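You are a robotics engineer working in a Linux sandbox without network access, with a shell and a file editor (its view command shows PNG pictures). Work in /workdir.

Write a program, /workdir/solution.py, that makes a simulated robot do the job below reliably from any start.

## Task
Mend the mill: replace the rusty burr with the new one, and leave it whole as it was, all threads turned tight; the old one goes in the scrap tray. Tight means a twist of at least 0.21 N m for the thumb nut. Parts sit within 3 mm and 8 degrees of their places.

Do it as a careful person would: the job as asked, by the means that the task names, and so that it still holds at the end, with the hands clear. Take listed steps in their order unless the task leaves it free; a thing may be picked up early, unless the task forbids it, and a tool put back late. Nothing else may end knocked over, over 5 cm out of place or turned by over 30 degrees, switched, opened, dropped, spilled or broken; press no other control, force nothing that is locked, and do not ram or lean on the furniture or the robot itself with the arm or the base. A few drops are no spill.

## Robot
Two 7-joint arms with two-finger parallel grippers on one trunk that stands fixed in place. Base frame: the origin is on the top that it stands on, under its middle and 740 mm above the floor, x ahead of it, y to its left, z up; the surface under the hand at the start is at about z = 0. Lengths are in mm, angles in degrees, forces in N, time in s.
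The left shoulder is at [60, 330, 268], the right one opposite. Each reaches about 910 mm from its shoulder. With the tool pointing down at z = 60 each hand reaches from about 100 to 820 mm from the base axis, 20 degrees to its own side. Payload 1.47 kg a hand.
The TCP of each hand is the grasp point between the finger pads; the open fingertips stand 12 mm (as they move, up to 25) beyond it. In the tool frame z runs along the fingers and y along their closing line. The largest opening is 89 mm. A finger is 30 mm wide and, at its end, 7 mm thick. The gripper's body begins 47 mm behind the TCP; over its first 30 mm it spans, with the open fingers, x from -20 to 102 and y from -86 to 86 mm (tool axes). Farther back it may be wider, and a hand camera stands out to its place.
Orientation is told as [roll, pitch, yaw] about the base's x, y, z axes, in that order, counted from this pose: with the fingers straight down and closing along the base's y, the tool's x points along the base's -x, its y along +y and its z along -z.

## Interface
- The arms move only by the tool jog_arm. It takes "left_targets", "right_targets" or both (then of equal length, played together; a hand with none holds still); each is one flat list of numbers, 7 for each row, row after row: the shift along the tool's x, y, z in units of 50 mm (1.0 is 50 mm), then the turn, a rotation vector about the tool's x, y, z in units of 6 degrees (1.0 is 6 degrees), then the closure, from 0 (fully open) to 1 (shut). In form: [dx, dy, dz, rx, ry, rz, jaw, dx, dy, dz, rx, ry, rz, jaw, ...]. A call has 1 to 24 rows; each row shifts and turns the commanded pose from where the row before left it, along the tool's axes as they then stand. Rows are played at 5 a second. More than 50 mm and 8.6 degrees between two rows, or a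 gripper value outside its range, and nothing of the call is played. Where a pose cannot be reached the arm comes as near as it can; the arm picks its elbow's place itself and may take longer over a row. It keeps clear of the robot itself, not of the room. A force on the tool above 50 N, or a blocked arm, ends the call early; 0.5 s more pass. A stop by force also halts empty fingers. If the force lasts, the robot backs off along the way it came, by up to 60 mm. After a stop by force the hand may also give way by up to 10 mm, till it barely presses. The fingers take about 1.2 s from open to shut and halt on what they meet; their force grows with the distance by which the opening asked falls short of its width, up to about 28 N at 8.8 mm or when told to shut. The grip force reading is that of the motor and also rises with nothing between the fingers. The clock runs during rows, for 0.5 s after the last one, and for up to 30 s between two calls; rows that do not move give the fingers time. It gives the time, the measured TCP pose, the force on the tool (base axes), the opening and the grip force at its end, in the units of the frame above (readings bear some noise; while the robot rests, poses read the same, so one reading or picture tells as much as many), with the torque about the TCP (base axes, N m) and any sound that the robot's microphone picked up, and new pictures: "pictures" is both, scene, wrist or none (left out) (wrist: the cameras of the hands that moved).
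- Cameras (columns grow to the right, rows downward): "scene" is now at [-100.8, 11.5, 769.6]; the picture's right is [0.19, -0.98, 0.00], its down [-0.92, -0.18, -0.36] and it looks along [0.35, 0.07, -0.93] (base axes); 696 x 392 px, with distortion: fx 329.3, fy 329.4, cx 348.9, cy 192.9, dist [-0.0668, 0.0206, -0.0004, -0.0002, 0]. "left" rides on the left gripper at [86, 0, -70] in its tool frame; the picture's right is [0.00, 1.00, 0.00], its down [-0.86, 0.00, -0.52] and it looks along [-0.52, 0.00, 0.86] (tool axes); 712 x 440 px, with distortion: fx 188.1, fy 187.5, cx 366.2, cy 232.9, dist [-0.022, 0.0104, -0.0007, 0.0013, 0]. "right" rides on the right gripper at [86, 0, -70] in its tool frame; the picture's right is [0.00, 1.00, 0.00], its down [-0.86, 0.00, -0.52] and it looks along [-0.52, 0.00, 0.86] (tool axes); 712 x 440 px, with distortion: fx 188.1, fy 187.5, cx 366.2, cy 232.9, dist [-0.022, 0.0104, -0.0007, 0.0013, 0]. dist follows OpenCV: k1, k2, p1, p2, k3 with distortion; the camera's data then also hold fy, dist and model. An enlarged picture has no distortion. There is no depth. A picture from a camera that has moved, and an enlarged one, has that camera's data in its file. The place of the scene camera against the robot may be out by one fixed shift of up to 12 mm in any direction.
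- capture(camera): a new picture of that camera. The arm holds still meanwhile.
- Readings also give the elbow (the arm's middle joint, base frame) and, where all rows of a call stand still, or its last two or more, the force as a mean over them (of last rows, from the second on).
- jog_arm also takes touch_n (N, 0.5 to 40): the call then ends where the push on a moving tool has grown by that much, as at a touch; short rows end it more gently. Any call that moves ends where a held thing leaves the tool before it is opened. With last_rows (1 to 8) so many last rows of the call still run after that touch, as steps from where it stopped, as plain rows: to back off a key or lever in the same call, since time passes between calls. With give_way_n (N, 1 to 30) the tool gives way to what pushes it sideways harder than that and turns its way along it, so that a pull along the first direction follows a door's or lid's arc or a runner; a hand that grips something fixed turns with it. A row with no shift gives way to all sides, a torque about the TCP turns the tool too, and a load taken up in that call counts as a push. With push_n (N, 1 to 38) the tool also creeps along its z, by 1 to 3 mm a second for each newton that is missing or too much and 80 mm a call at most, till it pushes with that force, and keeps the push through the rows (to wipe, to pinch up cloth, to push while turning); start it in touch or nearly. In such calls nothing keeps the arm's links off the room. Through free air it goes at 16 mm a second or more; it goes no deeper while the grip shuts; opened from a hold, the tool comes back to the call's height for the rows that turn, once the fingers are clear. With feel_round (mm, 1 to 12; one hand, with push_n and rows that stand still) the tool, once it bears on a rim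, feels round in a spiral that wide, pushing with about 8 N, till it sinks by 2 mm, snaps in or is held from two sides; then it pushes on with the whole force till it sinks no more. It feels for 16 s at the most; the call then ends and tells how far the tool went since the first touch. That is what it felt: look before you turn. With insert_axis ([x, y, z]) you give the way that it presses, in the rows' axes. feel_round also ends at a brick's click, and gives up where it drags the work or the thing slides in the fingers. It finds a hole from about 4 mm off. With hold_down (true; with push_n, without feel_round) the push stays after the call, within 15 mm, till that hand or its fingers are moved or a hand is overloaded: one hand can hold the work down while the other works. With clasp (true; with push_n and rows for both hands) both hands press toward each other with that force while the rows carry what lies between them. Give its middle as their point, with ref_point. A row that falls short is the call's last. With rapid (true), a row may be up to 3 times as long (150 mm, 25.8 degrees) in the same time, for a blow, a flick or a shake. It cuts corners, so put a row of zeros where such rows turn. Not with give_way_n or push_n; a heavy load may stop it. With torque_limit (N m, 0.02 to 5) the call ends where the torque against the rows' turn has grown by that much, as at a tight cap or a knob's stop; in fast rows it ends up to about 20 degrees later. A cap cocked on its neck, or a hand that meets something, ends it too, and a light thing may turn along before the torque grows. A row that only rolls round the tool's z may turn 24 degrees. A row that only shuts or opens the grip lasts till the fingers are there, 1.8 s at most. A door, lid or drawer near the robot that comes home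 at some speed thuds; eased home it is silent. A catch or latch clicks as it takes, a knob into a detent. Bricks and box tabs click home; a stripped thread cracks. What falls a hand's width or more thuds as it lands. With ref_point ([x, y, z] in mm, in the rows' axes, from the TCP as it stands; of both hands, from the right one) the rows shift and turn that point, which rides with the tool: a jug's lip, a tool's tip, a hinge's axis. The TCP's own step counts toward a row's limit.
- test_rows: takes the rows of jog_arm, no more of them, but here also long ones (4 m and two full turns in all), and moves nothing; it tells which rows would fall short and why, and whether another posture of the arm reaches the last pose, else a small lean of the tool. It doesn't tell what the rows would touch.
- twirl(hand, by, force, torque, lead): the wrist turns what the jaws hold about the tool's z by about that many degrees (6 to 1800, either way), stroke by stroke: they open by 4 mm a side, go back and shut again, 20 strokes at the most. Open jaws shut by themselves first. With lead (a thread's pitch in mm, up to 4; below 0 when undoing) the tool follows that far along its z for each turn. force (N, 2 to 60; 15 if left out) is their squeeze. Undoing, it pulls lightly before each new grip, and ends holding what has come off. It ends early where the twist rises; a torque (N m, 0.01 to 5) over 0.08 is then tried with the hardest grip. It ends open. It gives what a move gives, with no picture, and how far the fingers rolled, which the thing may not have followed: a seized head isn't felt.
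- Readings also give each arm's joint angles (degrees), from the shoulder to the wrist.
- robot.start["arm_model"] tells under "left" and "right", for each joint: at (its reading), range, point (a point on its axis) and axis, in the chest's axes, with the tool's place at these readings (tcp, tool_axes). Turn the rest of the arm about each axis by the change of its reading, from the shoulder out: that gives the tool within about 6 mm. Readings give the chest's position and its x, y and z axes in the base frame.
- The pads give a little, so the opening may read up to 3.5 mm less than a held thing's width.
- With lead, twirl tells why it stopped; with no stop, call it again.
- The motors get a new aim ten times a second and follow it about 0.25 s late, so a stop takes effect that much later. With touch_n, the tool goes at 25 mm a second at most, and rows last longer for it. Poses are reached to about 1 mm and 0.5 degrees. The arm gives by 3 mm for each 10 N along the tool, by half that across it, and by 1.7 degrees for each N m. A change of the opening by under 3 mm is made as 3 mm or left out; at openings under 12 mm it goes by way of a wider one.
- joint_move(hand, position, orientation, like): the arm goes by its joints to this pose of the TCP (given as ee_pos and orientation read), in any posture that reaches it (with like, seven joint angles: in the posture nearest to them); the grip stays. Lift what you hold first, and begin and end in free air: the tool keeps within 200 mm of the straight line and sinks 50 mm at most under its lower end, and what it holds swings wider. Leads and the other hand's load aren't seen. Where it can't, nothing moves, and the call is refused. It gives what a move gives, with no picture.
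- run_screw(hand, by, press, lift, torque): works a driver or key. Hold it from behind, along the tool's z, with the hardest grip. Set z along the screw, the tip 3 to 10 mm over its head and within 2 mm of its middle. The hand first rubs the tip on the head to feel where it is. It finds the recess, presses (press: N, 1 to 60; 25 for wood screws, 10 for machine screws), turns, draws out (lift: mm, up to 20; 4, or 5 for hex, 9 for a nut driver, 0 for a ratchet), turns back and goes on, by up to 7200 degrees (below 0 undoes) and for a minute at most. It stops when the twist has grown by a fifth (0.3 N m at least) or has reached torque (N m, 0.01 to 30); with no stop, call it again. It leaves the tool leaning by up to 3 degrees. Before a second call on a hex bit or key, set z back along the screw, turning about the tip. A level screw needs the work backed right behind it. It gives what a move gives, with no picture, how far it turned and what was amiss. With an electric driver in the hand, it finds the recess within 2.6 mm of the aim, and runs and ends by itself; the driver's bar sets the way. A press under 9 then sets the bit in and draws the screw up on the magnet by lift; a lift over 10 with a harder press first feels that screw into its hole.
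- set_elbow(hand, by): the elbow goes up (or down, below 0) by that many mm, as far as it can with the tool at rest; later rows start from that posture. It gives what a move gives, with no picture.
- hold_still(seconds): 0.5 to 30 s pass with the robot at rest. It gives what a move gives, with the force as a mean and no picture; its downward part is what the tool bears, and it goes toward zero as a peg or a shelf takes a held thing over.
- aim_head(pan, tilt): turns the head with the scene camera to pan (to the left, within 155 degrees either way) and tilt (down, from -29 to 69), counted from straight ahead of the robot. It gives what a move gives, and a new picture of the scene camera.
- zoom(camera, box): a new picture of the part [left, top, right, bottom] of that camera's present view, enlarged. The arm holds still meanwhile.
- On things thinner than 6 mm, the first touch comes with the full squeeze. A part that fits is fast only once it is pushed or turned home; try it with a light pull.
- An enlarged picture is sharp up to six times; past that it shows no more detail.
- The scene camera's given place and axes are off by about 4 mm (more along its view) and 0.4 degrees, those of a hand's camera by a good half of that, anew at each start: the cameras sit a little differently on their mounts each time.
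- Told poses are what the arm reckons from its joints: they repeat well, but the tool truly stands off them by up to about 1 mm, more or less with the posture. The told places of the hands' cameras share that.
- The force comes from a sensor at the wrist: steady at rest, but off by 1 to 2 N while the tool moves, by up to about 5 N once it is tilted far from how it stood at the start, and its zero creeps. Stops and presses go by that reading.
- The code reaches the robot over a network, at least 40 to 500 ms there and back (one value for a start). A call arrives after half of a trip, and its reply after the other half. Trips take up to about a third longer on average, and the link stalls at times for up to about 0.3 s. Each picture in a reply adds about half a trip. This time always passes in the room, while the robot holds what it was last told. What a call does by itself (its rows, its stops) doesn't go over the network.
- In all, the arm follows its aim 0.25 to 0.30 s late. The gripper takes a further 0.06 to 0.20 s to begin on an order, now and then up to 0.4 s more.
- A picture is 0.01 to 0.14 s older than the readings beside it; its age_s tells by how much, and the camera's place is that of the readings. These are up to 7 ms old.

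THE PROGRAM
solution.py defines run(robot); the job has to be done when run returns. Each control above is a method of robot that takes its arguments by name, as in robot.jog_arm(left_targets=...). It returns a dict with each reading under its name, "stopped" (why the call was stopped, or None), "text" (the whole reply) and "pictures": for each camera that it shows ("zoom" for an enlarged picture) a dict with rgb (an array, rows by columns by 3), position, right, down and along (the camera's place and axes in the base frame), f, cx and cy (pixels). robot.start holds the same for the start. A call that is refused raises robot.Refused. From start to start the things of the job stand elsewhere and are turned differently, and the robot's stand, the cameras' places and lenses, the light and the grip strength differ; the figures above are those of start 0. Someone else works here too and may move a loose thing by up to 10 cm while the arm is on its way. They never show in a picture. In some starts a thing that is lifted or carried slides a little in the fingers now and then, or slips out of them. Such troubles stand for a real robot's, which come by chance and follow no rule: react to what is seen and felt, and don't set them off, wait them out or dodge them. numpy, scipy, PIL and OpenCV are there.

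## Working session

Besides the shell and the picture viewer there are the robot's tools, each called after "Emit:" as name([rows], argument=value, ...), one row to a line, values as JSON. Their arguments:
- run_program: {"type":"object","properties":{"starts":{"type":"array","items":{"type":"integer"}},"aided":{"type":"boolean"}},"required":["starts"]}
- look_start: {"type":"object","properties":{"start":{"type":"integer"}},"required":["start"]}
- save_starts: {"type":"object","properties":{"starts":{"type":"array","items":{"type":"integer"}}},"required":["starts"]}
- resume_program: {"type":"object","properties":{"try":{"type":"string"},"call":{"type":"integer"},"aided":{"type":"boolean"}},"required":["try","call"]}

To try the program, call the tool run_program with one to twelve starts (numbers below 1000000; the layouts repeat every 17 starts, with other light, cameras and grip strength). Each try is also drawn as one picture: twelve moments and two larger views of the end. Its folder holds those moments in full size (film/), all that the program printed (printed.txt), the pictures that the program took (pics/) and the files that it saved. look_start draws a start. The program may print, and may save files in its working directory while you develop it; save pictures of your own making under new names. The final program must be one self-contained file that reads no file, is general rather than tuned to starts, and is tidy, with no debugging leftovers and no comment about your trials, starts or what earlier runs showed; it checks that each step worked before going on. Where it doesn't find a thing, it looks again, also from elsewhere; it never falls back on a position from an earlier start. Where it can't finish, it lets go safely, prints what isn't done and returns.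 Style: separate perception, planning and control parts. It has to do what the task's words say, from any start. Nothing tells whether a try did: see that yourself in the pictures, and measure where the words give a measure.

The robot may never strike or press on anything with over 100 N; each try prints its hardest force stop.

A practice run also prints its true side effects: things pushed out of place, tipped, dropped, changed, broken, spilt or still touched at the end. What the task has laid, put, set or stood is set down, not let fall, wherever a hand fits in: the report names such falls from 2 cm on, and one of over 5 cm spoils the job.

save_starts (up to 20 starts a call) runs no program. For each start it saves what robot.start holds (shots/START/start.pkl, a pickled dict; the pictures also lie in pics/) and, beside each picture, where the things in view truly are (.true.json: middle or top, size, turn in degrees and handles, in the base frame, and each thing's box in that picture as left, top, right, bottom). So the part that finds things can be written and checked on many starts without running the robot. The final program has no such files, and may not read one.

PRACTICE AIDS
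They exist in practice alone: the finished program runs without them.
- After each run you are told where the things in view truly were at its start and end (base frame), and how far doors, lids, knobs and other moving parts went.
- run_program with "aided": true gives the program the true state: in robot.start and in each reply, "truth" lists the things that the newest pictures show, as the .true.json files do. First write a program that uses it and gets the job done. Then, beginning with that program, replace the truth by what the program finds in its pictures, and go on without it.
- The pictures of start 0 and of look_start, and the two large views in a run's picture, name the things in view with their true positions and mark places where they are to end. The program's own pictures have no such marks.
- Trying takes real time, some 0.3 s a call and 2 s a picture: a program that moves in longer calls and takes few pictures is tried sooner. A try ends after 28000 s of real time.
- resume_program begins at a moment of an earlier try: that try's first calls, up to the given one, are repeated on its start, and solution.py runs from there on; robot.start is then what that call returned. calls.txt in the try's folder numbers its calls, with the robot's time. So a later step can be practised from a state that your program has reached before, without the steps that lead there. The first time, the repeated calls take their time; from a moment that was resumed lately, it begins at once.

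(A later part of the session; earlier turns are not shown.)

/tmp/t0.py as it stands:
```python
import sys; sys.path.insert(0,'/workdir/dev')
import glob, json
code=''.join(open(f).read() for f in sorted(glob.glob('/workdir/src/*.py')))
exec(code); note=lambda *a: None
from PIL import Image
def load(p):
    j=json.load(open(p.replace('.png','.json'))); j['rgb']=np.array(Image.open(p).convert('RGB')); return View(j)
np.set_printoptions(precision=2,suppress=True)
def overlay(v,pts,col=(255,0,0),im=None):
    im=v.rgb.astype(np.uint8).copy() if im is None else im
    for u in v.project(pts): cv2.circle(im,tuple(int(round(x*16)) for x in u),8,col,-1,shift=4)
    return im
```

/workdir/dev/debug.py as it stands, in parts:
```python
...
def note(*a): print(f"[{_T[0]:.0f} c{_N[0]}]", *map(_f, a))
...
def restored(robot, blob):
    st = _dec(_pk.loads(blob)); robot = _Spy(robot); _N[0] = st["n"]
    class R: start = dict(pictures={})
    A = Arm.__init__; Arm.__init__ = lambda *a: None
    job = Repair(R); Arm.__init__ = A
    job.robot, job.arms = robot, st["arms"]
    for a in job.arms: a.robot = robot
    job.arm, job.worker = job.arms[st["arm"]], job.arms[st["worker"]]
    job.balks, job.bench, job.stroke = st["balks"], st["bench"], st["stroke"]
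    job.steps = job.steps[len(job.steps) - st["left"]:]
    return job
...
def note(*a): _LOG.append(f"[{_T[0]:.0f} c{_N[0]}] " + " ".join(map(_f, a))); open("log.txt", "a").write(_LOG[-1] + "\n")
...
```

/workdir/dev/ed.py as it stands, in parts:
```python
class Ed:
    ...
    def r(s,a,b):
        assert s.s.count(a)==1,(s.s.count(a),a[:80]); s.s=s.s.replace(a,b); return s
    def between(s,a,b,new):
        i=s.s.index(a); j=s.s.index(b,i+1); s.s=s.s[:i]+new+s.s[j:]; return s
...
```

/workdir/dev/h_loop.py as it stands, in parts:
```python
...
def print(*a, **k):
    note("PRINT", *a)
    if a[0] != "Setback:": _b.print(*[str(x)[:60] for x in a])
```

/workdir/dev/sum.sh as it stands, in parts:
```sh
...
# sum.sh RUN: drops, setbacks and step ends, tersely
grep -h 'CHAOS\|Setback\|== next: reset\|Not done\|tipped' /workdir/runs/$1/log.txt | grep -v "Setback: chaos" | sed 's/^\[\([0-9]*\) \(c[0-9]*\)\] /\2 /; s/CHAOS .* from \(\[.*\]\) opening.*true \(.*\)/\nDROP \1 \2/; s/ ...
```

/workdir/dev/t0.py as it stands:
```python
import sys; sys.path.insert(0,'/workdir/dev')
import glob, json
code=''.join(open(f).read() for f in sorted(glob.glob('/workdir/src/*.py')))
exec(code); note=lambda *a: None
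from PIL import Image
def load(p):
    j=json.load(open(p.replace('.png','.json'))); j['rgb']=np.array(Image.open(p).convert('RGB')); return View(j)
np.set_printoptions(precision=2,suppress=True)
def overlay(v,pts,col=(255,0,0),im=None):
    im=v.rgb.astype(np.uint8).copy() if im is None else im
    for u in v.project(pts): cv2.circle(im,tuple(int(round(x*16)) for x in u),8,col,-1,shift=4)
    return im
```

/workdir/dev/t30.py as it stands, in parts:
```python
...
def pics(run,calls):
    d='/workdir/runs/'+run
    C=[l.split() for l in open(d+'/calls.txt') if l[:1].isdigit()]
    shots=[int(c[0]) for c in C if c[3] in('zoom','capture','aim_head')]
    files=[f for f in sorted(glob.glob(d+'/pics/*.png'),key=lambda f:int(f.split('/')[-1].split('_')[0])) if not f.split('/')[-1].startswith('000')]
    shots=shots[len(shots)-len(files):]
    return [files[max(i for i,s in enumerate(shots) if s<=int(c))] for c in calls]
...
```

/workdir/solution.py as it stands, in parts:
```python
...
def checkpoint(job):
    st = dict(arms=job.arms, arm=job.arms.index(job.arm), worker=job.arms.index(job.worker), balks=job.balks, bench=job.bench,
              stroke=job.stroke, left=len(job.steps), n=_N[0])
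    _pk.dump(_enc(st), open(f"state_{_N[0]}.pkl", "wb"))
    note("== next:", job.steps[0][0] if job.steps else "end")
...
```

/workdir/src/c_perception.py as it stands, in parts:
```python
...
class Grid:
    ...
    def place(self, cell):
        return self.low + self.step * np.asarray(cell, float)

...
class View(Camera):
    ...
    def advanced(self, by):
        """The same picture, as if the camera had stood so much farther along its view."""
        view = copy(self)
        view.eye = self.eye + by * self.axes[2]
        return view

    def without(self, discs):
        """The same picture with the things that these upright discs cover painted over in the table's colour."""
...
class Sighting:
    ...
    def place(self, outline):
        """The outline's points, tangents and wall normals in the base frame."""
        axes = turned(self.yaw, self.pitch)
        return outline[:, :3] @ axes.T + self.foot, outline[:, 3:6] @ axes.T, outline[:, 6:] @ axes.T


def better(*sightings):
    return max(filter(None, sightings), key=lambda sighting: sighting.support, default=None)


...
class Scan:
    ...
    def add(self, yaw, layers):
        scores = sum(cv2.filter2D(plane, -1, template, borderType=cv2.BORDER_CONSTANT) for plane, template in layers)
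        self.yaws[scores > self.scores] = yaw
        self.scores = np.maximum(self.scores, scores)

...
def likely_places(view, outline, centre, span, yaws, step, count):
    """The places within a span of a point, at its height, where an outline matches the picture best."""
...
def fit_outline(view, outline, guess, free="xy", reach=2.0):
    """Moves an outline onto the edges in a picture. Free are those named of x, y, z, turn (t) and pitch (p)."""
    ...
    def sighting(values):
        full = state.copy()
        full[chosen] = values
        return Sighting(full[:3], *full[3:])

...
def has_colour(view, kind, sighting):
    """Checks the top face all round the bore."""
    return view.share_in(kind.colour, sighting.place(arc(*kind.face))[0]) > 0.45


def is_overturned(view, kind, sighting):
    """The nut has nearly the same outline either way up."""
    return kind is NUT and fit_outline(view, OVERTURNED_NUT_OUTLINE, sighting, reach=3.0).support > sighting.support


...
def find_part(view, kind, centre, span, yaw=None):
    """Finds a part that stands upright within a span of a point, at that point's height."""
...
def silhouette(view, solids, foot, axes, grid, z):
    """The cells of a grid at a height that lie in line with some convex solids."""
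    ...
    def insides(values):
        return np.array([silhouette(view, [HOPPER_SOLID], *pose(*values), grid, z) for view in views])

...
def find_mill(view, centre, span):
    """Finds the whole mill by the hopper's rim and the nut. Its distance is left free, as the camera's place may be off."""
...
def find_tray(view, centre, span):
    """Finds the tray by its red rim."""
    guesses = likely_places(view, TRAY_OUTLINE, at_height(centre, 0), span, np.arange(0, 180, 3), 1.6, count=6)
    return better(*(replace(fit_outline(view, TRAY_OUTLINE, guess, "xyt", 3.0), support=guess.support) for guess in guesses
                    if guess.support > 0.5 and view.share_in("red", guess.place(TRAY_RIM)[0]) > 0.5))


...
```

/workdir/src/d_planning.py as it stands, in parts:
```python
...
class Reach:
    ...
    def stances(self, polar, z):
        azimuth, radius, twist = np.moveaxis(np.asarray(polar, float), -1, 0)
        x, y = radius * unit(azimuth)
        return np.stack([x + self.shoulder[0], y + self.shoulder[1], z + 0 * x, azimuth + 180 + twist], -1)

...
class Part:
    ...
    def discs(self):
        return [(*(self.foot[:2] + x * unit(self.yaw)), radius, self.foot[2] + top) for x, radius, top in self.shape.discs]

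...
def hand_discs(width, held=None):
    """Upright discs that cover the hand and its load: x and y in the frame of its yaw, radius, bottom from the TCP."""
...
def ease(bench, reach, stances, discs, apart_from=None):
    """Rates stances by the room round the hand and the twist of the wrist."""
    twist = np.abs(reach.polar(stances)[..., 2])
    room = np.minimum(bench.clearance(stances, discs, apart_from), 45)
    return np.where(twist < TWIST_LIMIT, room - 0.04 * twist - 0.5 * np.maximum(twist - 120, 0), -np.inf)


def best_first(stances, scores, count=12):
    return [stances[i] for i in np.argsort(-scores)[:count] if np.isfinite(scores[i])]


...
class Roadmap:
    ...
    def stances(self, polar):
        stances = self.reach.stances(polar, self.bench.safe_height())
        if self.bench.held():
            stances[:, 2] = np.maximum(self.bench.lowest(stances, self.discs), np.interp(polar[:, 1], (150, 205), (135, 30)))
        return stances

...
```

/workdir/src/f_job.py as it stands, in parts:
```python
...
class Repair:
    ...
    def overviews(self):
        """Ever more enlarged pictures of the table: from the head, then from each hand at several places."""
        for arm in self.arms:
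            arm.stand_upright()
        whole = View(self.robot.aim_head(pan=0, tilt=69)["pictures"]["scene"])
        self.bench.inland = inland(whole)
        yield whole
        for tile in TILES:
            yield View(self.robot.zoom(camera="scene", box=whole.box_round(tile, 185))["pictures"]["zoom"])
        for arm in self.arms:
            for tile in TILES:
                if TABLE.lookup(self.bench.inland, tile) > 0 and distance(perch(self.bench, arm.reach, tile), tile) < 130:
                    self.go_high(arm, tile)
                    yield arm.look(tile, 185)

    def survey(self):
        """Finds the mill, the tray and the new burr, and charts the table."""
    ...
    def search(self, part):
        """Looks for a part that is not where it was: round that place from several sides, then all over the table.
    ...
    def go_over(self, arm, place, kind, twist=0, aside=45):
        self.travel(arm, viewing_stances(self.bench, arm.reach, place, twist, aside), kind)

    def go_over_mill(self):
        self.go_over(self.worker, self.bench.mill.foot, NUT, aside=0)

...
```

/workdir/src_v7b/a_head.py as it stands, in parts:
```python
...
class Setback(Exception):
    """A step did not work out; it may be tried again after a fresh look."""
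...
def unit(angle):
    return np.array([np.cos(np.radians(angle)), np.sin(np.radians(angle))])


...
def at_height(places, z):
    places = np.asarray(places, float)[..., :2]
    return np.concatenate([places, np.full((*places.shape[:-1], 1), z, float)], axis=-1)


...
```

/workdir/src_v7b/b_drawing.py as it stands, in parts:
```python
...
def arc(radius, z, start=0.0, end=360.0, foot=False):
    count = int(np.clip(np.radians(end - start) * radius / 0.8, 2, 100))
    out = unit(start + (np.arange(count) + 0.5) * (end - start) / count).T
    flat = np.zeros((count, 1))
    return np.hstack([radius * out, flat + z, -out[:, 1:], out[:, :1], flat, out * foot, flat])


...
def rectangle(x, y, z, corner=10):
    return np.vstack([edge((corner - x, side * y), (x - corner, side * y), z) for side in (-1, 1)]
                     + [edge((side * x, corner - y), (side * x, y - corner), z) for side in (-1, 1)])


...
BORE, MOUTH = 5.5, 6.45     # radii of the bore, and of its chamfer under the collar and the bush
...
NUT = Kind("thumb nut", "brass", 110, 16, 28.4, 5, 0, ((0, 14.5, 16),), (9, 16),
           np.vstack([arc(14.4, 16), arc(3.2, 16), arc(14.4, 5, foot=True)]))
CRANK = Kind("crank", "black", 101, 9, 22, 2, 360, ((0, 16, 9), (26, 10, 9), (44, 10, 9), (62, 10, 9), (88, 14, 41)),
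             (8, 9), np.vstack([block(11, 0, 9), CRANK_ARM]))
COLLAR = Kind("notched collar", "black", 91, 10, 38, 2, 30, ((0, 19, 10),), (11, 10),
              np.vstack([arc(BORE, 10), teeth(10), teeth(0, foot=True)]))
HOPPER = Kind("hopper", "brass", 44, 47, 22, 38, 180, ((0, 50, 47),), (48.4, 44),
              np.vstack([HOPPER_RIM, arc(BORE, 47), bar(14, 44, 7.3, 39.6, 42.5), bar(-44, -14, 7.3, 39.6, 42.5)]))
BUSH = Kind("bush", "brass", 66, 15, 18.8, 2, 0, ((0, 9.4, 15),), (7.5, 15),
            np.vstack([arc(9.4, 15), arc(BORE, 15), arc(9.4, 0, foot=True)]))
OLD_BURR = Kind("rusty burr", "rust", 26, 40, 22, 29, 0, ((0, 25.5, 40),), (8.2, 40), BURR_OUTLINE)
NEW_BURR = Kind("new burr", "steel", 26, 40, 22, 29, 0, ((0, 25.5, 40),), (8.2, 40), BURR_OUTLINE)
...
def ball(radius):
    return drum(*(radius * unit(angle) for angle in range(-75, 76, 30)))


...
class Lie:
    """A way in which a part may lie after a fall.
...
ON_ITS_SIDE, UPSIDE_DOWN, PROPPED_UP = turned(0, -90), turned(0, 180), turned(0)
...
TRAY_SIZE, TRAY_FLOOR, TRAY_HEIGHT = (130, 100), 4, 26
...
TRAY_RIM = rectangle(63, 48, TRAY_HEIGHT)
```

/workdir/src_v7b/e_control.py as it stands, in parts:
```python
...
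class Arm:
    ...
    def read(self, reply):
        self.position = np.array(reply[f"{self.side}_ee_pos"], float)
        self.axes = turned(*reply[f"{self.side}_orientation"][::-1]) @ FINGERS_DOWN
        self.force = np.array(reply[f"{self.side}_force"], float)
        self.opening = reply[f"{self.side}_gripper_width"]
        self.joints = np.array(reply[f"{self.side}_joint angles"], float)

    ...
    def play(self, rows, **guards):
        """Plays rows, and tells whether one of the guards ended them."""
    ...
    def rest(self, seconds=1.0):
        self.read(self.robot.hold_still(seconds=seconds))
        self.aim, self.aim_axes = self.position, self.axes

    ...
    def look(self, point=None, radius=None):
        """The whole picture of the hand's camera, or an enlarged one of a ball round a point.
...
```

```bash
cd /workdir; cat > /tmp/t.py <<'E'
exec(open('/workdir/dev/t0.py').read())
import re
from multiprocessing import Pool
K={k.name:k for k in (NUT,CRANK,COLLAR,HOPPER,BUSH,OLD_BURR,NEW_BURR)}
def pic(d,c):
    calls=[l.split() for l in open(d+'/calls.txt') if l[:1].isdigit()]
    shots=[int(x[0]) for x in calls if x[3] in('zoom','capture','aim_head')]
    files=[f for f in sorted(glob.glob(d+'/pics/*.png'),key=lambda f:int(f.split('/')[-1].split('_')[0])) if not f.split('/')[-1].startswith('000')]
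    return files[shots.index(c)]
jobs=[]
for d in sorted(glob.glob('/workdir/runs/065_start1*')):
    L=open(d+'/log.txt').read()
    m=re.search(r"\] mill (\w+) \[.*?\] \[(.*?)\]",L)
    if not m: continue
    side,sh=m.group(1),np.array(list(map(float,m.group(2).split())))
    for m in re.finditer(r"c(\d+)\] (tray|spot [a-z ]+?) \(\[(.*?)\]",L):
        try: jobs.append((d,pic(d,int(m.group(1))),m.group(2),np.array(list(map(float,m.group(3).split()))),sh@[-.52,0,.86]))
        except ValueError: pass
def one(j):
    d,p,what,foot,al=j; v0=load(p); out=[]
    if v0.eye[2]>500: return what,None
    for e in (-10,-7,-4,0,4,7,10):
        v=v0.advanced(al+e)
        f=find_tray(v,foot,60) if what=='tray' else find_part(v,K[what[5:]],foot,30)
        out.append(f.support if f else 0)
    return what,out
R={}
for w,o in Pool(8).map(one,jobs):
    if o: R.setdefault(w,[]).append(o)
for w,o in R.items(): o=np.array(o); print(w,len(o),(o>0).mean(0).round(2),np.median(o,0).round(2))
E
time python3 /tmp/t.py
```

```text
tray 28 [1.   1.   1.   1.   0.75 0.5  0.25] [0.76 0.77 0.77 0.76 0.7  0.25 0.  ]
spot new burr 16 [0.   0.44 0.94 1.   1.   0.81 0.25] [0.   0.   0.74 0.97 0.9  0.68 0.  ]
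spot bush 14 [0.14 0.79 0.79 0.79 0.79 0.79 0.64] [0.   0.65 0.84 0.88 0.86 0.76 0.59]
spot hopper 12 [0. 0. 0. 1. 0. 0. 0.] [0.   0.   0.   0.79 0.   0.   0.  ]
spot notched collar 11 [0.09 0.27 1.   0.91 0.73 0.09 0.  ] [0.   0.   0.61 0.66 0.52 0.   0.  ]
spot crank 10 [1.  1.  1.  1.  1.  1.  0.7] [0.89 0.93 0.93 0.89 0.77 0.67 0.59]
spot thumb nut 17 [0.47 0.82 0.82 0.76 0.41 0.   0.  ] [0.   0.74 0.82 0.79 0.   0.   0.  ]
spot rusty burr 10 [0.  0.6 1.  1.  1.  0.9 0. ] [0.   0.61 0.88 0.93 0.9  0.61 0.  ]
real	2m14.324s
user	4m21.766s
sys	0m2.057s
```

```bash
cd /workdir; cat > /tmp/e.py <<'E'
from ed import Ed
Ed('c_perception.py').r('''    """A picture with the camera that took it."""

    def __init__(self, picture):
        super().__init__(picture)
''','''    """A picture with the camera that took it. That may stand nearer or farther than told, by some doubt."""

    def __init__(self, picture):
        super().__init__(picture)
        self.doubt = 0
''').between('''    def advanced(self, by):''','''    def without(self''','''    def variants(self):
        """The same picture, with the camera at several places along its view."""
        for by in range(-self.doubt, self.doubt + 1, 3):
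            view = copy(self)
            view.eye = self.eye + by * self.axes[2]
            yield view

''').r('''def find_part(view, kind, centre, span, yaw=None):''','''def find_part(picture, kind, centre, span, yaw=None):''').between('''    guesses = likely_places(view, kind.outline, centre, span, yaws, step, count=6)''','''def silhouette(''','''    enough = 0.47 if kind is COLLAR else 0.55       # the collar's near teeth are black on black
    found = []
    for view in picture.variants():
        for guess in likely_places(view, kind.outline, centre, span, yaws, step, count=6):
            fit = fit_outline(view, kind.outline, guess, "xyt" if kind.period else "xy")
            if (fit.support > enough and np.all(np.abs(fit.foot - centre)[:2] < np.add(span, 1))
                    and has_colour(view, kind, fit) and not is_overturned(view, kind, fit)):
                found.append(fit)
    return better(*found)


''').r('''guess.place(TRAY_RIM)[0]) > 0.5''','''guess.place(TRAY_INSIDE)[0]) > 0.5''').w()
Ed('b_drawing.py').r('''TRAY_RIM = rectangle(63, 48, TRAY_HEIGHT)
''','''TRAY_RIM = rectangle(63, 48, TRAY_HEIGHT)
TRAY_INSIDE = rectangle(60, 45, TRAY_HEIGHT)
''').w()
Ed('e_control.py').r('''        self.upright = False

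    def read(''','''        self.lens_doubt = 9         # along its view, till its place has been measured
        self.upright = False

    def read(''').r('''        view.eye, view.axes = lens.eye, lens.axes
''','''        view.eye, view.axes, view.doubt = lens.eye, lens.axes, self.lens_doubt
''').w()
Ed('f_job.py').r('''        mill.foot, arm.lens_offset = axis, arm.lens_offset + shift
''','''        mill.foot, arm.lens_offset, arm.lens_doubt = axis, arm.lens_offset + shift, 0
''').between('''        """Only the worker's camera has been measured.''','''        note("between"''','''        """Measures where a loose part stands between the fingers, and tells whether it does."""
        arm, kind = self.arm, part.kind
        view = arm.look(part.foot + (0, 0, kind.top / 2), 75 if kind in (HOPPER, CRANK) else 40)
        found = find_part(view, kind, at_height(arm.position + 18 * arm.axes[:, 2], part.foot[2]), 3, part.yaw)
''').w()
E
cd dev; PYTHONPATH=. python3 /tmp/e.py; cd ..; sed -i 's/    job.balks, job.bench, job.stroke = st\["balks"\]/    for a in job.arms: a.lens_doubt = 9 * (a is not job.worker)\n&/' dev/debug.py; sed -n '/def look_between_fingers/,/return bool/p' src/f_job.py
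sed -i 's/v=v0.advanced(al+e)/v=copy(v0); v.eye=v0.eye+(al+e)*v0.axes[2]; v.doubt=9/; s/for e in (-10,-7,-4,0,4,7,10)/for e in (-10,-4.5,1.5,7.5,10)/; s/Pool(8).map(one,jobs)/Pool(4).map(one,[j for j in jobs if j[2] in ("tray","spot hopper","spot rusty burr")][::2])/' /tmp/t.py; time python3 /tmp/t.py
```

```text
    def look_between_fingers(self, part):
        """Measures where a loose part stands between the fingers, and tells whether it does."""
        arm, kind = self.arm, part.kind
        view = arm.look(part.foot + (0, 0, kind.top / 2), 75 if kind in (HOPPER, CRANK) else 40)
        found = find_part(view, kind, at_height(arm.position + 18 * arm.axes[:, 2], part.foot[2]), 3, part.yaw)
        note("between", kind.name, found and (self.arm.axes.T @ (found.foot - part.foot), found.yaw - part.yaw, found.support))
        if found:
            if part.fell and kind in (COLLAR, BUSH) and shows_mouth(view, kind, found):
                found.lie = OVERTURNED[kind]
            part.update(found)
        return bool(found)
tray 16 [1.   1.   1.   0.94 0.75] [0.76 0.78 0.74 0.66 0.62]
spot hopper 5 [0.8 1.  1.  1.  1. ] [0.75 0.65 0.65 0.65 0.72]
spot rusty burr 4 [1. 1. 1. 1. 1.] [0.88 0.88 0.88 0.88 0.87]
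real	1m3.284s
user	2m3.908s
sys	0m0.955s
```

```bash
cd /workdir; cat > /tmp/e.py <<'E'
from ed import Ed
Ed('f_job.py').between('''        self.go_over_mill()
        mill = find_mill(arm.look(at_height(bench.mill.foot, 100), 120)''','''        bench.mill = mill
''','''        for twist in (0, 90, -90):
            self.go_over(arm, bench.mill.foot, NUT, twist, aside=0)
            mill = find_mill(arm.look(at_height(bench.mill.foot, 100), 120), bench.mill.foot, 50)
            if mill:
                break
        else:
            self.survey()
            raise Setback("the mill is not where it was seen")
''').r('''            except Setback as setback:''','''            except (Setback, self.robot.Refused) as setback:''').w()
E
cd dev; PYTHONPATH=. python3 /tmp/e.py; cd ..; sed -n '/def measure_mill/,/def sight_spindle/p' src/f_job.py | head -24; awk 'length>125 && !/note\(/ {print FILENAME":"FNR": "length}' src/*.py | wc -l;  awk 'length>130 && !/note\(/ {print FILENAME":"FNR": "$0}' src/*.py
```

```text
    def measure_mill(self):
        """Chooses the worker, and measures the spindle's place, the crank's heading and the camera's place on the hand."""
        bench = self.bench
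        arm = self.worker = max(self.arms, key=lambda arm: fitness(bench, arm.reach, self.other(arm).reach)
                                - 300 * self.balks[arm.side, NUT])
        self.go_high(arm, bench.mill.foot)
        self.views.append(arm.look())
        bench.chart(self.views)
        for twist in (0, 90, -90):
            self.go_over(arm, bench.mill.foot, NUT, twist, aside=0)
            mill = find_mill(arm.look(at_height(bench.mill.foot, 100), 120), bench.mill.foot, 50)
            if mill:
                break
        else:
            self.survey()
            raise Setback("the mill is not where it was seen")
        bench.mill = mill
        self.go_over_mill()
        self.stroke = self.free_stroke()
        views = self.sight_spindle(100, 0, lambda view: find_mill(view, mill.foot, 12))
        heading = crank_heading(views, mill.foot)
        if heading is None:
            raise Setback("the crank is not to be seen")
        mill.yaw, bench.avoided = heading, []
16
src/b_drawing.py:140:     (NUT, 13, 31, 12), (CRANK, 12, 26, 85), (COLLAR, 16, 38, 12), (BUSH, 10, 23, 10), (OLD_BURR, 21, 54, 20), (NEW_BURR, 21, 54, 20))}
src/b_drawing.py:141: LEVEL_HOPPER, TILTED_HOPPER = (Lie([ball(10)], PROPPED_UP, 180, [(0, 0, width)], adrift=80) for width in (10, 34))     # held by the wall
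src/c_perception.py:117:                  "fluted": [patterned(light, grid), (light + 1.5) / 0.3, (0.2 - np.abs(redness + 0.04)) / 0.06, (0.35 - warmth) / 0.1],
src/c_perception.py:374:                                    bounds=[*np.add.outer(centre[:2], (-span, span)), (0, 70), (yaw, yaw + 110), (tilt, tilt + 90)])
src/d_planning.py:350:     wrists, far_ends = stances[:, :2] + 225 * unit(stances[:, 3]).T, stances[:, :2] + 2.2 * part.lie.holds[-1][1] * unit(stances[:, 3] + 90).T
src/e_control.py:145:         """Brings the elbow, which drifts sideways as the hand travels, back to an angle from the arm's plane. The tool stays put."""
src/f_job.py:188:         """A part may lie deep in the hopper, or close under it. That has to come off first, and go back on if the new burr is in."""
```

```bash
cd /workdir; cat > /tmp/e.py <<'E'
from ed import Ed
Ed('b_drawing.py').between('''ADRIFT = {''','''OVERTURNED_NUT_OUTLINE''','''ADRIFT = {kind: Lie([ball(radius)], PROPPED_UP, 0, [(0, 0, width)] * 2, adrift=hang)
          for kind, radius, width, hang in ((NUT, 13, 31, 12), (CRANK, 12, 26, 85), (COLLAR, 16, 38, 12),
                                            (BUSH, 10, 23, 10), (OLD_BURR, 21, 54, 20), (NEW_BURR, 21, 54, 20))}
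LEVEL_HOPPER = Lie([ball(10)], PROPPED_UP, 180, [(0, 0, 10)], adrift=80)        # both are held by the wall
TILTED_HOPPER = Lie([ball(10)], PROPPED_UP, 180, [(0, 0, 34)], adrift=80)
''').w()
Ed('c_perception.py').r('''(light + 1.5) / 0.3, (0.2 - np.abs(redness + 0.04)) / 0.06, (0.35 - warmth) / 0.1],''','''(light + 1.5) / 0.3,
                            (0.2 - np.abs(redness + 0.04)) / 0.06, (0.35 - warmth) / 0.1],''').between('''    fits = [differential_evolution(''','''    fit = min(fits''','''    places = [*np.add.outer(centre[:2], (-span, span)), (0, 70)]
    fits = [differential_evolution(lambda values: -np.vdot(insides(values), evidence), seed=0, tol=0.003, polish=False,
                                   bounds=[*places, (yaw, yaw + 110), (tilt, tilt + 90)])
            for yaw in range(0, 360, 90) for tilt in (0, 90)]
''').w()
Ed('d_planning.py').r('''    wrists, far_ends = stances[:, :2] + 225 * unit(stances[:, 3]).T, stances[:, :2] + 2.2 * part.lie.holds[-1][1] * unit(stances[:, 3] + 90).T
''','''    wrists = stances[:, :2] + 225 * unit(stances[:, 3]).T
    far_ends = stances[:, :2] + 2.2 * part.lie.holds[-1][1] * unit(stances[:, 3] + 90).T
''').w()
Ed('e_control.py').r('''"""Brings the elbow, which drifts sideways as the hand travels, back to an angle from the arm's plane. The tool stays put."""''','''"""The elbow drifts sideways as the hand travels. This brings it back to an angle, with the tool at rest."""''').w()
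Ed('f_job.py').r('''"""A part may lie deep in the hopper, or close under it. That has to come off first, and go back on if the new burr is in."""''','''"""Has the hopper taken off, as a part may lie in or close under it. It goes back on if the new burr is in."""''').w()
E
cd dev; PYTHONPATH=. python3 /tmp/e.py; cd ..; awk 'length>125 && !/note\(/ {print FILENAME":"FNR": "$0}' src/*.py
```

```text
src/b_drawing.py:138:            for kind, size in ((OLD_BURR, 1), (NEW_BURR, 1.05))}}       # the new one shows by its edges, and so a little larger
src/c_perception.py:209:         return [Sighting(at_height(self.grid.place(cell), self.z), self.yaws[cell], support=self.scores[cell]) for cell in cells]
src/c_perception.py:295:     narrow, wide = (better(Sighting(None, 0), *likely_places(view, arc(radius, kind.top), sighting.foot, 2, [0], 0.2, count=1))
src/c_perception.py:332:     """The places within a span of a point where a fallen part's silhouette is filled with its colours, and not its fringe."""
src/d_planning.py:164:     return stances[..., :1] + cos * discs[:, 0] - sin * discs[:, 1], stances[..., 1:2] + sin * discs[:, 0] + cos * discs[:, 1]
src/d_planning.py:284:     return best_first(stances, ease(bench, reach, stances, hand_discs(NUT.width)) - 0.1 * np.abs(twists - twist), len(twists))
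src/d_planning.py:399:         """A path to a stance over a goal, or as near as the lattice goes; None if it is tighter anywhere than at its ends."""
src/e_control.py:91:         return self.play([[0, 0, sink / count / 50, 0, 0, angle / count / 6, self.jaw]] * count, **guards) if count else False
src/f_job.py:466:         """Tells whether a held part is down at a height on the spindle. It may have slid in the fingers; a look shows that."""
```

```bash
cd /workdir; cat > /tmp/e.py <<'E'
from ed import Ed
Ed('b_drawing.py').r('''       # the new one shows by its edges, and so a little larger''','''       # the new one shows by its edges, so a little larger''').w()
Ed('c_perception.py').r('''self.yaws[cell], support=self.scores[cell]) for cell in cells]''','''self.yaws[cell], support=self.scores[cell])
                for cell in cells]''').between('''    narrow, wide = (better(''','''def find_part(''','''    def support(radius):
        rings = likely_places(view, arc(radius, kind.top), sighting.foot, 2, [0], 0.2, count=1)
        return rings[0].support if rings else 0

    return support(MOUTH) > support(BORE)


''').r('''"""The places within a span of a point where a fallen part's silhouette is filled with its colours, and not its fringe."""''','''"""The places within a span of a point where a fallen part's colours fill its silhouette, and not the fringe."""''').w()
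Ed('d_planning.py').r('''    return stances[..., :1] + cos * discs[:, 0] - sin * discs[:, 1], stances[..., 1:2] + sin * discs[:, 0] + cos * discs[:, 1]
''','''    x, y = discs[:, :2].T
    return stances[..., :1] + cos * x - sin * y, stances[..., 1:2] + sin * x + cos * y
''').r('''    return best_first(stances, ease(bench, reach, stances, hand_discs(NUT.width)) - 0.1 * np.abs(twists - twist), len(twists))
''','''    scores = ease(bench, reach, stances, hand_discs(NUT.width)) - 0.1 * np.abs(twists - twist)
    return best_first(stances, scores, len(twists))
''').r('''"""A path to a stance over a goal, or as near as the lattice goes; None if it is tighter anywhere than at its ends."""''','''"""A path to a stance over a goal, or as near as the lattice goes; None if it is tighter than at its ends."""''').w()
Ed('e_control.py').r('''        return self.play([[0, 0, sink / count / 50, 0, 0, angle / count / 6, self.jaw]] * count, **guards) if count else False
''','''        return self.play([[0, 0, sink / count / 50, 0, 0, angle / count / 6, self.jaw] for _ in range(count)], **guards)
''').w()
Ed('f_job.py').r('''"""Tells whether a held part is down at a height on the spindle. It may have slid in the fingers; a look shows that."""''','''"""Tells whether a held part is down at a height on the spindle. If it has slid in the fingers, a look shows it."""''').w()
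E
cd dev; PYTHONPATH=. python3 /tmp/e.py; cd ..; awk 'length>125 && !/note\(/ {print FILENAME":"FNR": "$0}' src/*.py; sed -n '/^def shows_mouth/,/^def find_part/p' src/c_perception.py
cat > dev/final.sh <<'E'
#!/bin/bash
# builds the final solution.py: src without the development notes
cd /workdir; cat src/*.py | grep -v '^\s*\(if not path: \)\?note(' | grep -v '^\s*checkpoint(self)' | sed -e :a -e '/^\n*$/{$d;N;ba' -e '}' > solution.py
python3 dev/lint.py; python3 -c "exec(open('/workdir/solution.py').read())"; grep -c 'note(\|checkpoint' solution.py; wc -l solution.py
E
chmod +x dev/final.sh; dev/final.sh; cp solution.py /tmp/final_try.py; dev/build.sh | tail -1
```

```text
def shows_mouth(view, kind, sighting):
    """Tells, from near by, that the wide end of the bore is on top."""
    def support(radius):
        rings = likely_places(view, arc(radius, kind.top), sighting.foot, 2, [0], 0.2, count=1)
        return rings[0].support if rings else 0

    return support(MOUTH) > support(BORE)


def find_part(picture, kind, centre, span, yaw=None):
unused local tests in likeness
unused local weight in edge_directions
unused local image in likely_places
unused local line in nearest_edges
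unused local z in covered_places
unused local fringe in covered_places
unused local places in find_tilted_hopper
unused local shades in find_adrift
unused local free in find_on_spindle
unused local pitch in find_on_spindle
unused local ray in find_mill
unused local half in bridge_heading
unused local local in bridge_heading
unused local bottom in hand_discs
unused local azimuth in perch
unused local radius in perch
unused local seat in seating_stances
unused local axes in tray_stances
unused local marks in route
unused local words in moves
unused local mill in turn_crank
unused local heading in turn_crank
unused top: ['BURR_SOLIDS', 'CRANK_SOLIDS', 'run', 'size']
unused methods: []
0
1992 solution.py
2095 solution.py
```

Emit:
run_program(starts=[178,182,183,184,185,186,187,188,189,190,191,192], aided=true)

```text
start 178: the program ran to its end; ended at 829 s after 485 calls; force stops 0; side effects: none; picture: runs/070_start178/film.png
truly, at the start (base frame, mm): new burr middle [266.0, 41.0, 20.0], turned -126.0 degrees; brass hopper middle [150.0, 62.0, 68.0], turned -135.0 degrees; notched collar middle [150.0, 62.0, 96.0], turned -135.0 degrees; mill crank middle [118.0, 30.0, 121.0], turned -135.0 degrees; thumb nut middle [150.0, 62.0, 118.0], turned -135.0 degrees; rusty burr middle [150.0, 62.0, 46.0], turned -135.0 degrees; scrap tray top [227.0, 261.0, 4.0], turned 108.0 degrees; leaflet middle [451.0, -32.0, 133.0], turned -124.0 degrees; scrap tray middle [227.0, 261.0, 13.0], turned 108.0 degrees
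truly, at the end (base frame, mm): new burr middle [150.0, 62.0, 46.0], turned -142.0 degrees; brass hopper middle [151.0, 62.0, 68.0], turned -134.0 degrees; notched collar middle [150.0, 62.0, 96.0], turned -135.0 degrees; mill crank middle [118.0, 31.0, 121.0], turned -137.0 degrees; thumb nut middle [150.0, 62.0, 118.0], turned -82.0 degrees; rusty burr middle [233.0, 269.0, 24.0], turned -92.0 degrees; scrap tray top [227.0, 261.0, 4.0], turned 108.0 degrees; scrap tray middle [227.0, 261.0, 13.0], turned 108.0 degrees; leaflet middle [451.0, -32.0, 133.0], turned -124.0 degrees
The mill is mended.

start 182: the program ran to its end; ended at 843 s after 431 calls; force stops 0; side effects: none; picture: runs/070_start182/film.png
truly, at the start (base frame, mm): new burr middle [200.0, -107.0, 20.0], turned 157.0 degrees; brass hopper middle [262.0, -250.0, 68.0], turned -90.0 degrees; notched collar middle [262.0, -250.0, 96.0], turned -90.0 degrees; mill crank middle [262.0, -295.0, 121.0], turned -90.0 degrees; thumb nut middle [262.0, -250.0, 118.0], turned -90.0 degrees; rusty burr middle [262.0, -250.0, 46.0], turned -90.0 degrees; scrap tray top [209.0, 107.0, 4.0], turned -62.0 degrees; leaflet middle [597.0, -162.0, 133.0], turned -91.0 degrees; scrap tray middle [209.0, 107.0, 13.0], turned -62.0 degrees
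truly, at the end (base frame, mm): new burr middle [262.0, -250.0, 46.0], turned 127.0 degrees; brass hopper middle [263.0, -250.0, 68.0], turned -90.0 degrees; notched collar middle [262.0, -250.0, 96.0], turned -90.0 degrees; mill crank middle [261.0, -295.0, 121.0], turned -92.0 degrees; thumb nut middle [262.0, -250.0, 118.0], turned 110.0 degrees; rusty burr middle [219.0, 103.0, 24.0], turned -59.0 degrees; scrap tray top [209.0, 107.0, 4.0], turned -62.0 degrees; scrap tray middle [209.0, 107.0, 13.0], turned -62.0 degrees
The mill is mended.

start 183: the program ran to its end; ended at 989 s after 525 calls; force stops 0; side effects: none; picture: runs/070_start183/film.png
truly, at the start (base frame, mm): new burr middle [229.0, 327.0, 20.0], turned -177.0 degrees; brass bush middle [150.0, 62.0, 74.0], turned -135.0 degrees; brass hopper middle [150.0, 62.0, 68.0], turned -135.0 degrees; notched collar middle [150.0, 62.0, 96.0], turned -135.0 degrees; mill crank middle [118.0, 30.0, 121.0], turned -135.0 degrees; thumb nut middle [150.0, 62.0, 118.0], turned -135.0 degrees; rusty burr middle [150.0, 62.0, 46.0], turned -135.0 degrees; scrap tray top [306.0, 227.0, 4.0], turned -117.0 degrees; leaflet middle [521.0, 35.0, 133.0], turned -126.0 degrees; scrap tray middle [306.0, 227.0, 13.0], turned -117.0 degrees
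truly, at the end (base frame, mm): new burr middle [150.0, 62.0, 46.0], turned -106.0 degrees; brass bush middle [150.0, 62.0, 74.0], turned -136.0 degrees; brass hopper middle [150.0, 62.0, 68.0], turned -135.0 degrees; notched collar middle [150.0, 62.0, 96.0], turned -135.0 degrees; mill crank middle [117.0, 31.0, 121.0], turned -137.0 degrees; thumb nut middle [150.0, 62.0, 118.0], turned -82.0 degrees; rusty burr middle [306.0, 228.0, 24.0], turned -91.0 degrees; scrap tray top [306.0, 227.0, 4.0], turned -117.0 degrees; scrap tray middle [306.0, 227.0, 13.0], turned -117.0 degrees; leaflet middle [521.0, 35.0, 133.0], turned -126.0 degrees
The mill is mended.

start 184: the program ran to its end; ended at 962 s after 471 calls; force stops 0; side effects: none; picture: runs/070_start184/film.png
truly, at the start (base frame, mm): new burr middle [110.0, -7.0, 20.0], turned -101.0 degrees; brass bush middle [262.0, -250.0, 74.0], turned -90.0 degrees; brass hopper middle [262.0, -250.0, 68.0], turned -90.0 degrees; notched collar middle [262.0, -250.0, 96.0], turned -90.0 degrees; mill crank middle [262.0, -295.0, 121.0], turned -90.0 degrees; thumb nut middle [262.0, -250.0, 118.0], turned -90.0 degrees; rusty burr middle [262.0, -250.0, 46.0], turned -90.0 degrees; scrap tray top [189.0, 155.0, 4.0], turned -124.0 degrees; leaflet middle [493.0, 1.0, 133.0], turned -78.0 degrees; scrap tray middle [189.0, 155.0, 13.0], turned -124.0 degrees
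truly, at the end (base frame, mm): new burr middle [262.0, -249.0, 46.0], turned -129.0 degrees; brass bush middle [263.0, -250.0, 74.0], turned -82.0 degrees; brass hopper middle [263.0, -250.0, 68.0], turned -90.0 degrees; notched collar middle [262.0, -250.0, 96.0], turned -90.0 degrees; mill crank middle [261.0, -295.0, 121.0], turned -91.0 degrees; thumb nut middle [262.0, -250.0, 118.0], turned 110.0 degrees; rusty burr middle [188.0, 144.0, 24.0], turned -52.0 degrees; scrap tray top [189.0, 155.0, 4.0], turned -124.0 degrees; scrap tray middle [189.0, 155.0, 13.0], turned -124.0 degrees; leaflet middle [493.0, 1.0, 133.0], turned -78.0 degrees
Setback: stopped in row 5 (right hand): the held thing left the tool; the commanded pose is now the measured one
Setback: the fingers are not round the new burr
The mill is mended.

start 185: the program ran to its end; ended at 824 s after 439 calls; force stops 0; side effects: none; picture: runs/070_start185/film.png
truly, at the start (base frame, mm): new burr middle [167.0, 118.0, 20.0], turned 39.0 degrees; brass bush middle [212.0, -200.0, 74.0], turned -90.0 degrees; brass hopper middle [212.0, -200.0, 68.0], turned -90.0 degrees; notched collar middle [212.0, -200.0, 96.0], turned -90.0 degrees; mill crank middle [212.0, -245.0, 121.0], turned -90.0 degrees; thumb nut middle [212.0, -200.0, 118.0], turned -90.0 degrees; rusty burr middle [212.0, -200.0, 46.0], turned -90.0 degrees; scrap tray top [140.0, -18.0, 4.0], turned -22.0 degrees; leaflet middle [501.0, 39.0, 133.0], turned -76.0 degrees
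truly, at the end (base frame, mm): new burr middle [212.0, -200.0, 46.0], turned -21.0 degrees; brass hopper middle [212.0, -200.0, 68.0], turned -92.0 degrees; notched collar middle [212.0, -200.0, 96.0], turned -92.0 degrees; mill crank middle [211.0, -245.0, 121.0], turned -92.0 degrees; thumb nut middle [212.0, -200.0, 118.0], turned 100.0 degrees; rusty burr middle [171.0, -30.0, 24.0], turned -120.0 degrees; scrap tray top [140.0, -18.0, 4.0], turned -22.0 degrees; scrap tray middle [140.0, -18.0, 13.0], turned -22.0 degrees
The mill is mended.

start 186: the program ran to its end; ended at 897 s after 471 calls; force stops 0; side effects: none; picture: runs/070_start186/film.png
truly, at the start (base frame, mm): new burr middle [266.0, -172.0, 20.0], turned 16.0 degrees; brass bush middle [212.0, -300.0, 74.0], turned -90.0 degrees; brass hopper middle [212.0, -300.0, 68.0], turned -90.0 degrees; notched collar middle [212.0, -300.0, 96.0], turned -90.0 degrees; mill crank middle [212.0, -345.0, 121.0], turned -90.0 degrees; thumb nut middle [212.0, -300.0, 118.0], turned -90.0 degrees; rusty burr middle [212.0, -300.0, 46.0], turned -90.0 degrees; scrap tray top [188.0, 94.0, 4.0], turned -89.0 degrees; leaflet middle [492.0, -125.0, 133.0], turned -98.0 degrees; scrap tray middle [188.0, 94.0, 13.0], turned -89.0 degrees
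truly, at the end (base frame, mm): new burr middle [212.0, -300.0, 46.0], turned -44.0 degrees; brass bush middle [212.0, -300.0, 74.0], turned -90.0 degrees; brass hopper middle [212.0, -300.0, 68.0], turned -91.0 degrees; notched collar middle [212.0, -300.0, 96.0], turned -92.0 degrees; mill crank middle [211.0, -345.0, 121.0], turned -91.0 degrees; thumb nut middle [212.0, -300.0, 118.0], turned 106.0 degrees; rusty burr middle [188.0, 97.0, 24.0], turned -29.0 degrees; scrap tray top [188.0, 94.0, 4.0], turned -89.0 degrees; scrap tray middle [188.0, 94.0, 13.0], turned -89.0 degrees
The mill is mended.

start 187: the program ran to its end; ended at 699 s after 443 calls; force stops 0; side effects: none; picture: runs/070_start187/film.png
truly, at the start (base frame, mm): new burr middle [105.0, -14.0, 20.0], turned -28.0 degrees; brass hopper middle [212.0, -100.0, 68.0], turned -90.0 degrees; notched collar middle [212.0, -100.0, 96.0], turned -90.0 degrees; mill crank middle [212.0, -145.0, 121.0], turned -90.0 degrees; thumb nut middle [212.0, -100.0, 118.0], turned -90.0 degrees; rusty burr middle [212.0, -100.0, 46.0], turned -90.0 degrees; scrap tray top [247.0, 167.0, 4.0], turned 88.0 degrees; leaflet middle [512.0, -68.0, 133.0], turned -92.0 degrees; scrap tray middle [247.0, 167.0, 13.0], turned 88.0 degrees
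truly, at the end (base frame, mm): new burr middle [212.0, -101.0, 46.0], turned -29.0 degrees; brass hopper middle [212.0, -101.0, 68.0], turned -91.0 degrees; notched collar middle [212.0, -100.0, 96.0], turned -92.0 degrees; mill crank middle [211.0, -145.0, 121.0], turned -92.0 degrees; thumb nut middle [212.0, -100.0, 118.0], turned 107.0 degrees; rusty burr middle [246.0, 164.0, 24.0], turned -29.0 degrees; scrap tray top [247.0, 167.0, 4.0], turned 88.0 degrees; scrap tray middle [247.0, 167.0, 13.0], turned 88.0 degrees; leaflet middle [512.0, -68.0, 133.0], turned -92.0 degrees
The mill is mended.

start 188: the program ran to its end; ended at 1082 s after 626 calls; force stops 0; side effects: none; picture: runs/070_start188/film.png
truly, at the start (base frame, mm): new burr middle [146.0, 200.0, 20.0], turned -38.0 degrees; brass bush middle [150.0, 62.0, 74.0], turned -135.0 degrees; brass hopper middle [150.0, 62.0, 68.0], turned -135.0 degrees; notched collar middle [150.0, 62.0, 96.0], turned -135.0 degrees; mill crank middle [118.0, 30.0, 121.0], turned -135.0 degrees; thumb nut middle [150.0, 62.0, 118.0], turned -135.0 degrees; rusty burr middle [150.0, 62.0, 46.0], turned -135.0 degrees; scrap tray top [272.0, 233.0, 4.0], turned 127.0 degrees; leaflet middle [487.0, 76.0, 133.0], turned -116.0 degrees; scrap tray middle [272.0, 233.0, 13.0], turned 127.0 degrees
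truly, at the end (base frame, mm): new burr middle [150.0, 62.0, 46.0], turned 37.0 degrees; brass bush middle [150.0, 62.0, 74.0], turned -144.0 degrees; brass hopper middle [150.0, 62.0, 68.0], turned -135.0 degrees; notched collar middle [150.0, 62.0, 96.0], turned -138.0 degrees; mill crank middle [118.0, 31.0, 121.0], turned -137.0 degrees; thumb nut middle [150.0, 62.0, 118.0], turned -83.0 degrees; rusty burr middle [275.0, 234.0, 24.0], turned -90.0 degrees; scrap tray top [272.0, 233.0, 4.0], turned 127.0 degrees; leaflet middle [487.0, 76.0, 133.0], turned -116.0 degrees; scrap tray middle [272.0, 233.0, 13.0], turned 127.0 degrees
Setback: stopped in row 6 (left hand): the held thing left the tool; the commanded pose is now the measured one
Setback: the crank sticks on the spindle
Setback: the crank sticks on the spindle
Setback: the crank sticks on the spindle
Setback: the crank sticks on the spindle
The mill is mended.

start 189: the program ran to its end; ended at 768 s after 458 calls; force stops 0; side effects: none; picture: runs/070_start189/film.png
truly, at the start (base frame, mm): new burr middle [268.0, 41.0, 20.0], turned 11.0 degrees; brass bush middle [212.0, -100.0, 74.0], turned -90.0 degrees; brass hopper middle [212.0, -100.0, 68.0], turned -90.0 degrees; notched collar middle [212.0, -100.0, 96.0], turned -90.0 degrees; mill crank middle [212.0, -145.0, 121.0], turned -90.0 degrees; thumb nut middle [212.0, -100.0, 118.0], turned -90.0 degrees; rusty burr middle [212.0, -100.0, 46.0], turned -90.0 degrees; scrap tray top [254.0, 323.0, 4.0], turned 141.0 degrees; leaflet middle [512.0, 31.0, 133.0], turned -75.0 degrees; scrap tray middle [254.0, 323.0, 13.0], turned 141.0 degrees
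truly, at the end (base frame, mm): new burr middle [212.0, -100.0, 46.0], turned -18.0 degrees; brass bush middle [213.0, -100.0, 74.0], turned 82.0 degrees; brass hopper middle [212.0, -100.0, 68.0], turned -90.0 degrees; notched collar middle [212.0, -100.0, 96.0], turned -91.0 degrees; mill crank middle [211.0, -145.0, 121.0], turned -92.0 degrees; thumb nut middle [212.0, -100.0, 118.0], turned 115.0 degrees; rusty burr middle [257.0, 322.0, 24.0], turned -152.0 degrees; scrap tray top [254.0, 323.0, 4.0], turned 141.0 degrees; leaflet middle [512.0, 31.0, 133.0], turned -75.0 degrees
Setback: the fingers are not round the bush
The mill is mended.

start 190: the program ran to its end; ended at 919 s after 485 calls; force stops 0; side effects: none; picture: runs/070_start190/film.png
truly, at the start (base frame, mm): new burr middle [479.0, 273.0, 20.0], turned 60.0 degrees; brass hopper middle [150.0, 62.0, 68.0], turned -135.0 degrees; notched collar middle [150.0, 62.0, 96.0], turned -135.0 degrees; mill crank middle [118.0, 30.0, 121.0], turned -135.0 degrees; thumb nut middle [150.0, 62.0, 118.0], turned -135.0 degrees; rusty burr middle [150.0, 62.0, 46.0], turned -135.0 degrees; scrap tray top [279.0, 200.0, 4.0], turned -46.0 degrees; leaflet middle [524.0, 65.0, 133.0], turned -141.0 degrees; scrap tray middle [279.0, 200.0, 13.0], turned -46.0 degrees
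truly, at the end (base frame, mm): new burr middle [150.0, 62.0, 46.0], turned -45.0 degrees; brass bush middle [150.0, 62.0, 74.0], turned -141.0 degrees; brass hopper middle [150.0, 62.0, 68.0], turned -135.0 degrees; notched collar middle [150.0, 62.0, 96.0], turned -135.0 degrees; mill crank middle [118.0, 31.0, 121.0], turned -136.0 degrees; thumb nut middle [150.0, 62.0, 118.0], turned -82.0 degrees; rusty burr middle [279.0, 196.0, 24.0], turned -68.0 degrees; scrap tray top [279.0, 200.0, 4.0], turned -46.0 degrees; scrap tray middle [279.0, 200.0, 13.0], turned -46.0 degrees; leaflet middle [524.0, 65.0, 133.0], turned -141.0 degrees
The mill is mended.

start 191: the program ran to its end; ended at 729 s after 443 calls; force stops 0; side effects: none; picture: runs/070_start191/film.png
truly, at the start (base frame, mm): new burr middle [203.0, 129.0, 20.0], turned 59.0 degrees; brass bush middle [212.0, -200.0, 74.0], turned -90.0 degrees; brass hopper middle [212.0, -200.0, 68.0], turned -90.0 degrees; notched collar middle [212.0, -200.0, 96.0], turned -90.0 degrees; mill crank middle [212.0, -245.0, 121.0], turned -90.0 degrees; thumb nut middle [212.0, -200.0, 118.0], turned -90.0 degrees; rusty burr middle [212.0, -200.0, 46.0], turned -90.0 degrees; scrap tray top [165.0, -3.0, 4.0], turned -155.0 degrees; leaflet middle [513.0, -74.0, 133.0], turned -83.0 degrees
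truly, at the end (base frame, mm): new burr middle [211.0, -200.0, 46.0], turned 29.0 degrees; brass hopper middle [213.0, -200.0, 68.0], turned -90.0 degrees; notched collar middle [212.0, -200.0, 96.0], turned -90.0 degrees; mill crank middle [211.0, -245.0, 121.0], turned -92.0 degrees; thumb nut middle [212.0, -200.0, 118.0], turned 100.0 degrees; rusty burr middle [169.0, -2.0, 24.0], turned 2.0 degrees; scrap tray top [165.0, -3.0, 4.0], turned -155.0 degrees; scrap tray middle [165.0, -3.0, 13.0], turned -155.0 degrees; leaflet middle [513.0, -74.0, 133.0], turned -83.0 degrees
The mill is mended.

start 192: the program ran to its end; ended at 841 s after 460 calls; force stops 0; side effects: none; picture: runs/070_start192/film.png
truly, at the start (base frame, mm): new burr middle [215.0, -94.0, 20.0], turned 111.0 degrees; brass bush middle [212.0, -250.0, 74.0], turned -90.0 degrees; brass hopper middle [212.0, -250.0, 68.0], turned -90.0 degrees; notched collar middle [212.0, -250.0, 96.0], turned -90.0 degrees; mill crank middle [212.0, -295.0, 121.0], turned -90.0 degrees; thumb nut middle [212.0, -250.0, 118.0], turned -90.0 degrees; rusty burr middle [212.0, -250.0, 46.0], turned -90.0 degrees; scrap tray top [115.0, 166.0, 4.0], turned -3.0 degrees; leaflet middle [504.0, -85.0, 133.0], turned -94.0 degrees
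truly, at the end (base frame, mm): new burr middle [213.0, -250.0, 46.0], turned 81.0 degrees; brass hopper middle [212.0, -250.0, 68.0], turned -90.0 degrees; notched collar middle [212.0, -250.0, 96.0], turned -89.0 degrees; mill crank middle [212.0, -295.0, 121.0], turned -90.0 degrees; thumb nut middle [212.0, -250.0, 118.0], turned 115.0 degrees; rusty burr middle [119.0, 168.0, 24.0], turned -60.0 degrees; scrap tray top [115.0, 166.0, 4.0], turned -3.0 degrees; scrap tray middle [115.0, 166.0, 13.0], turned -3.0 degrees
The mill is mended.
```

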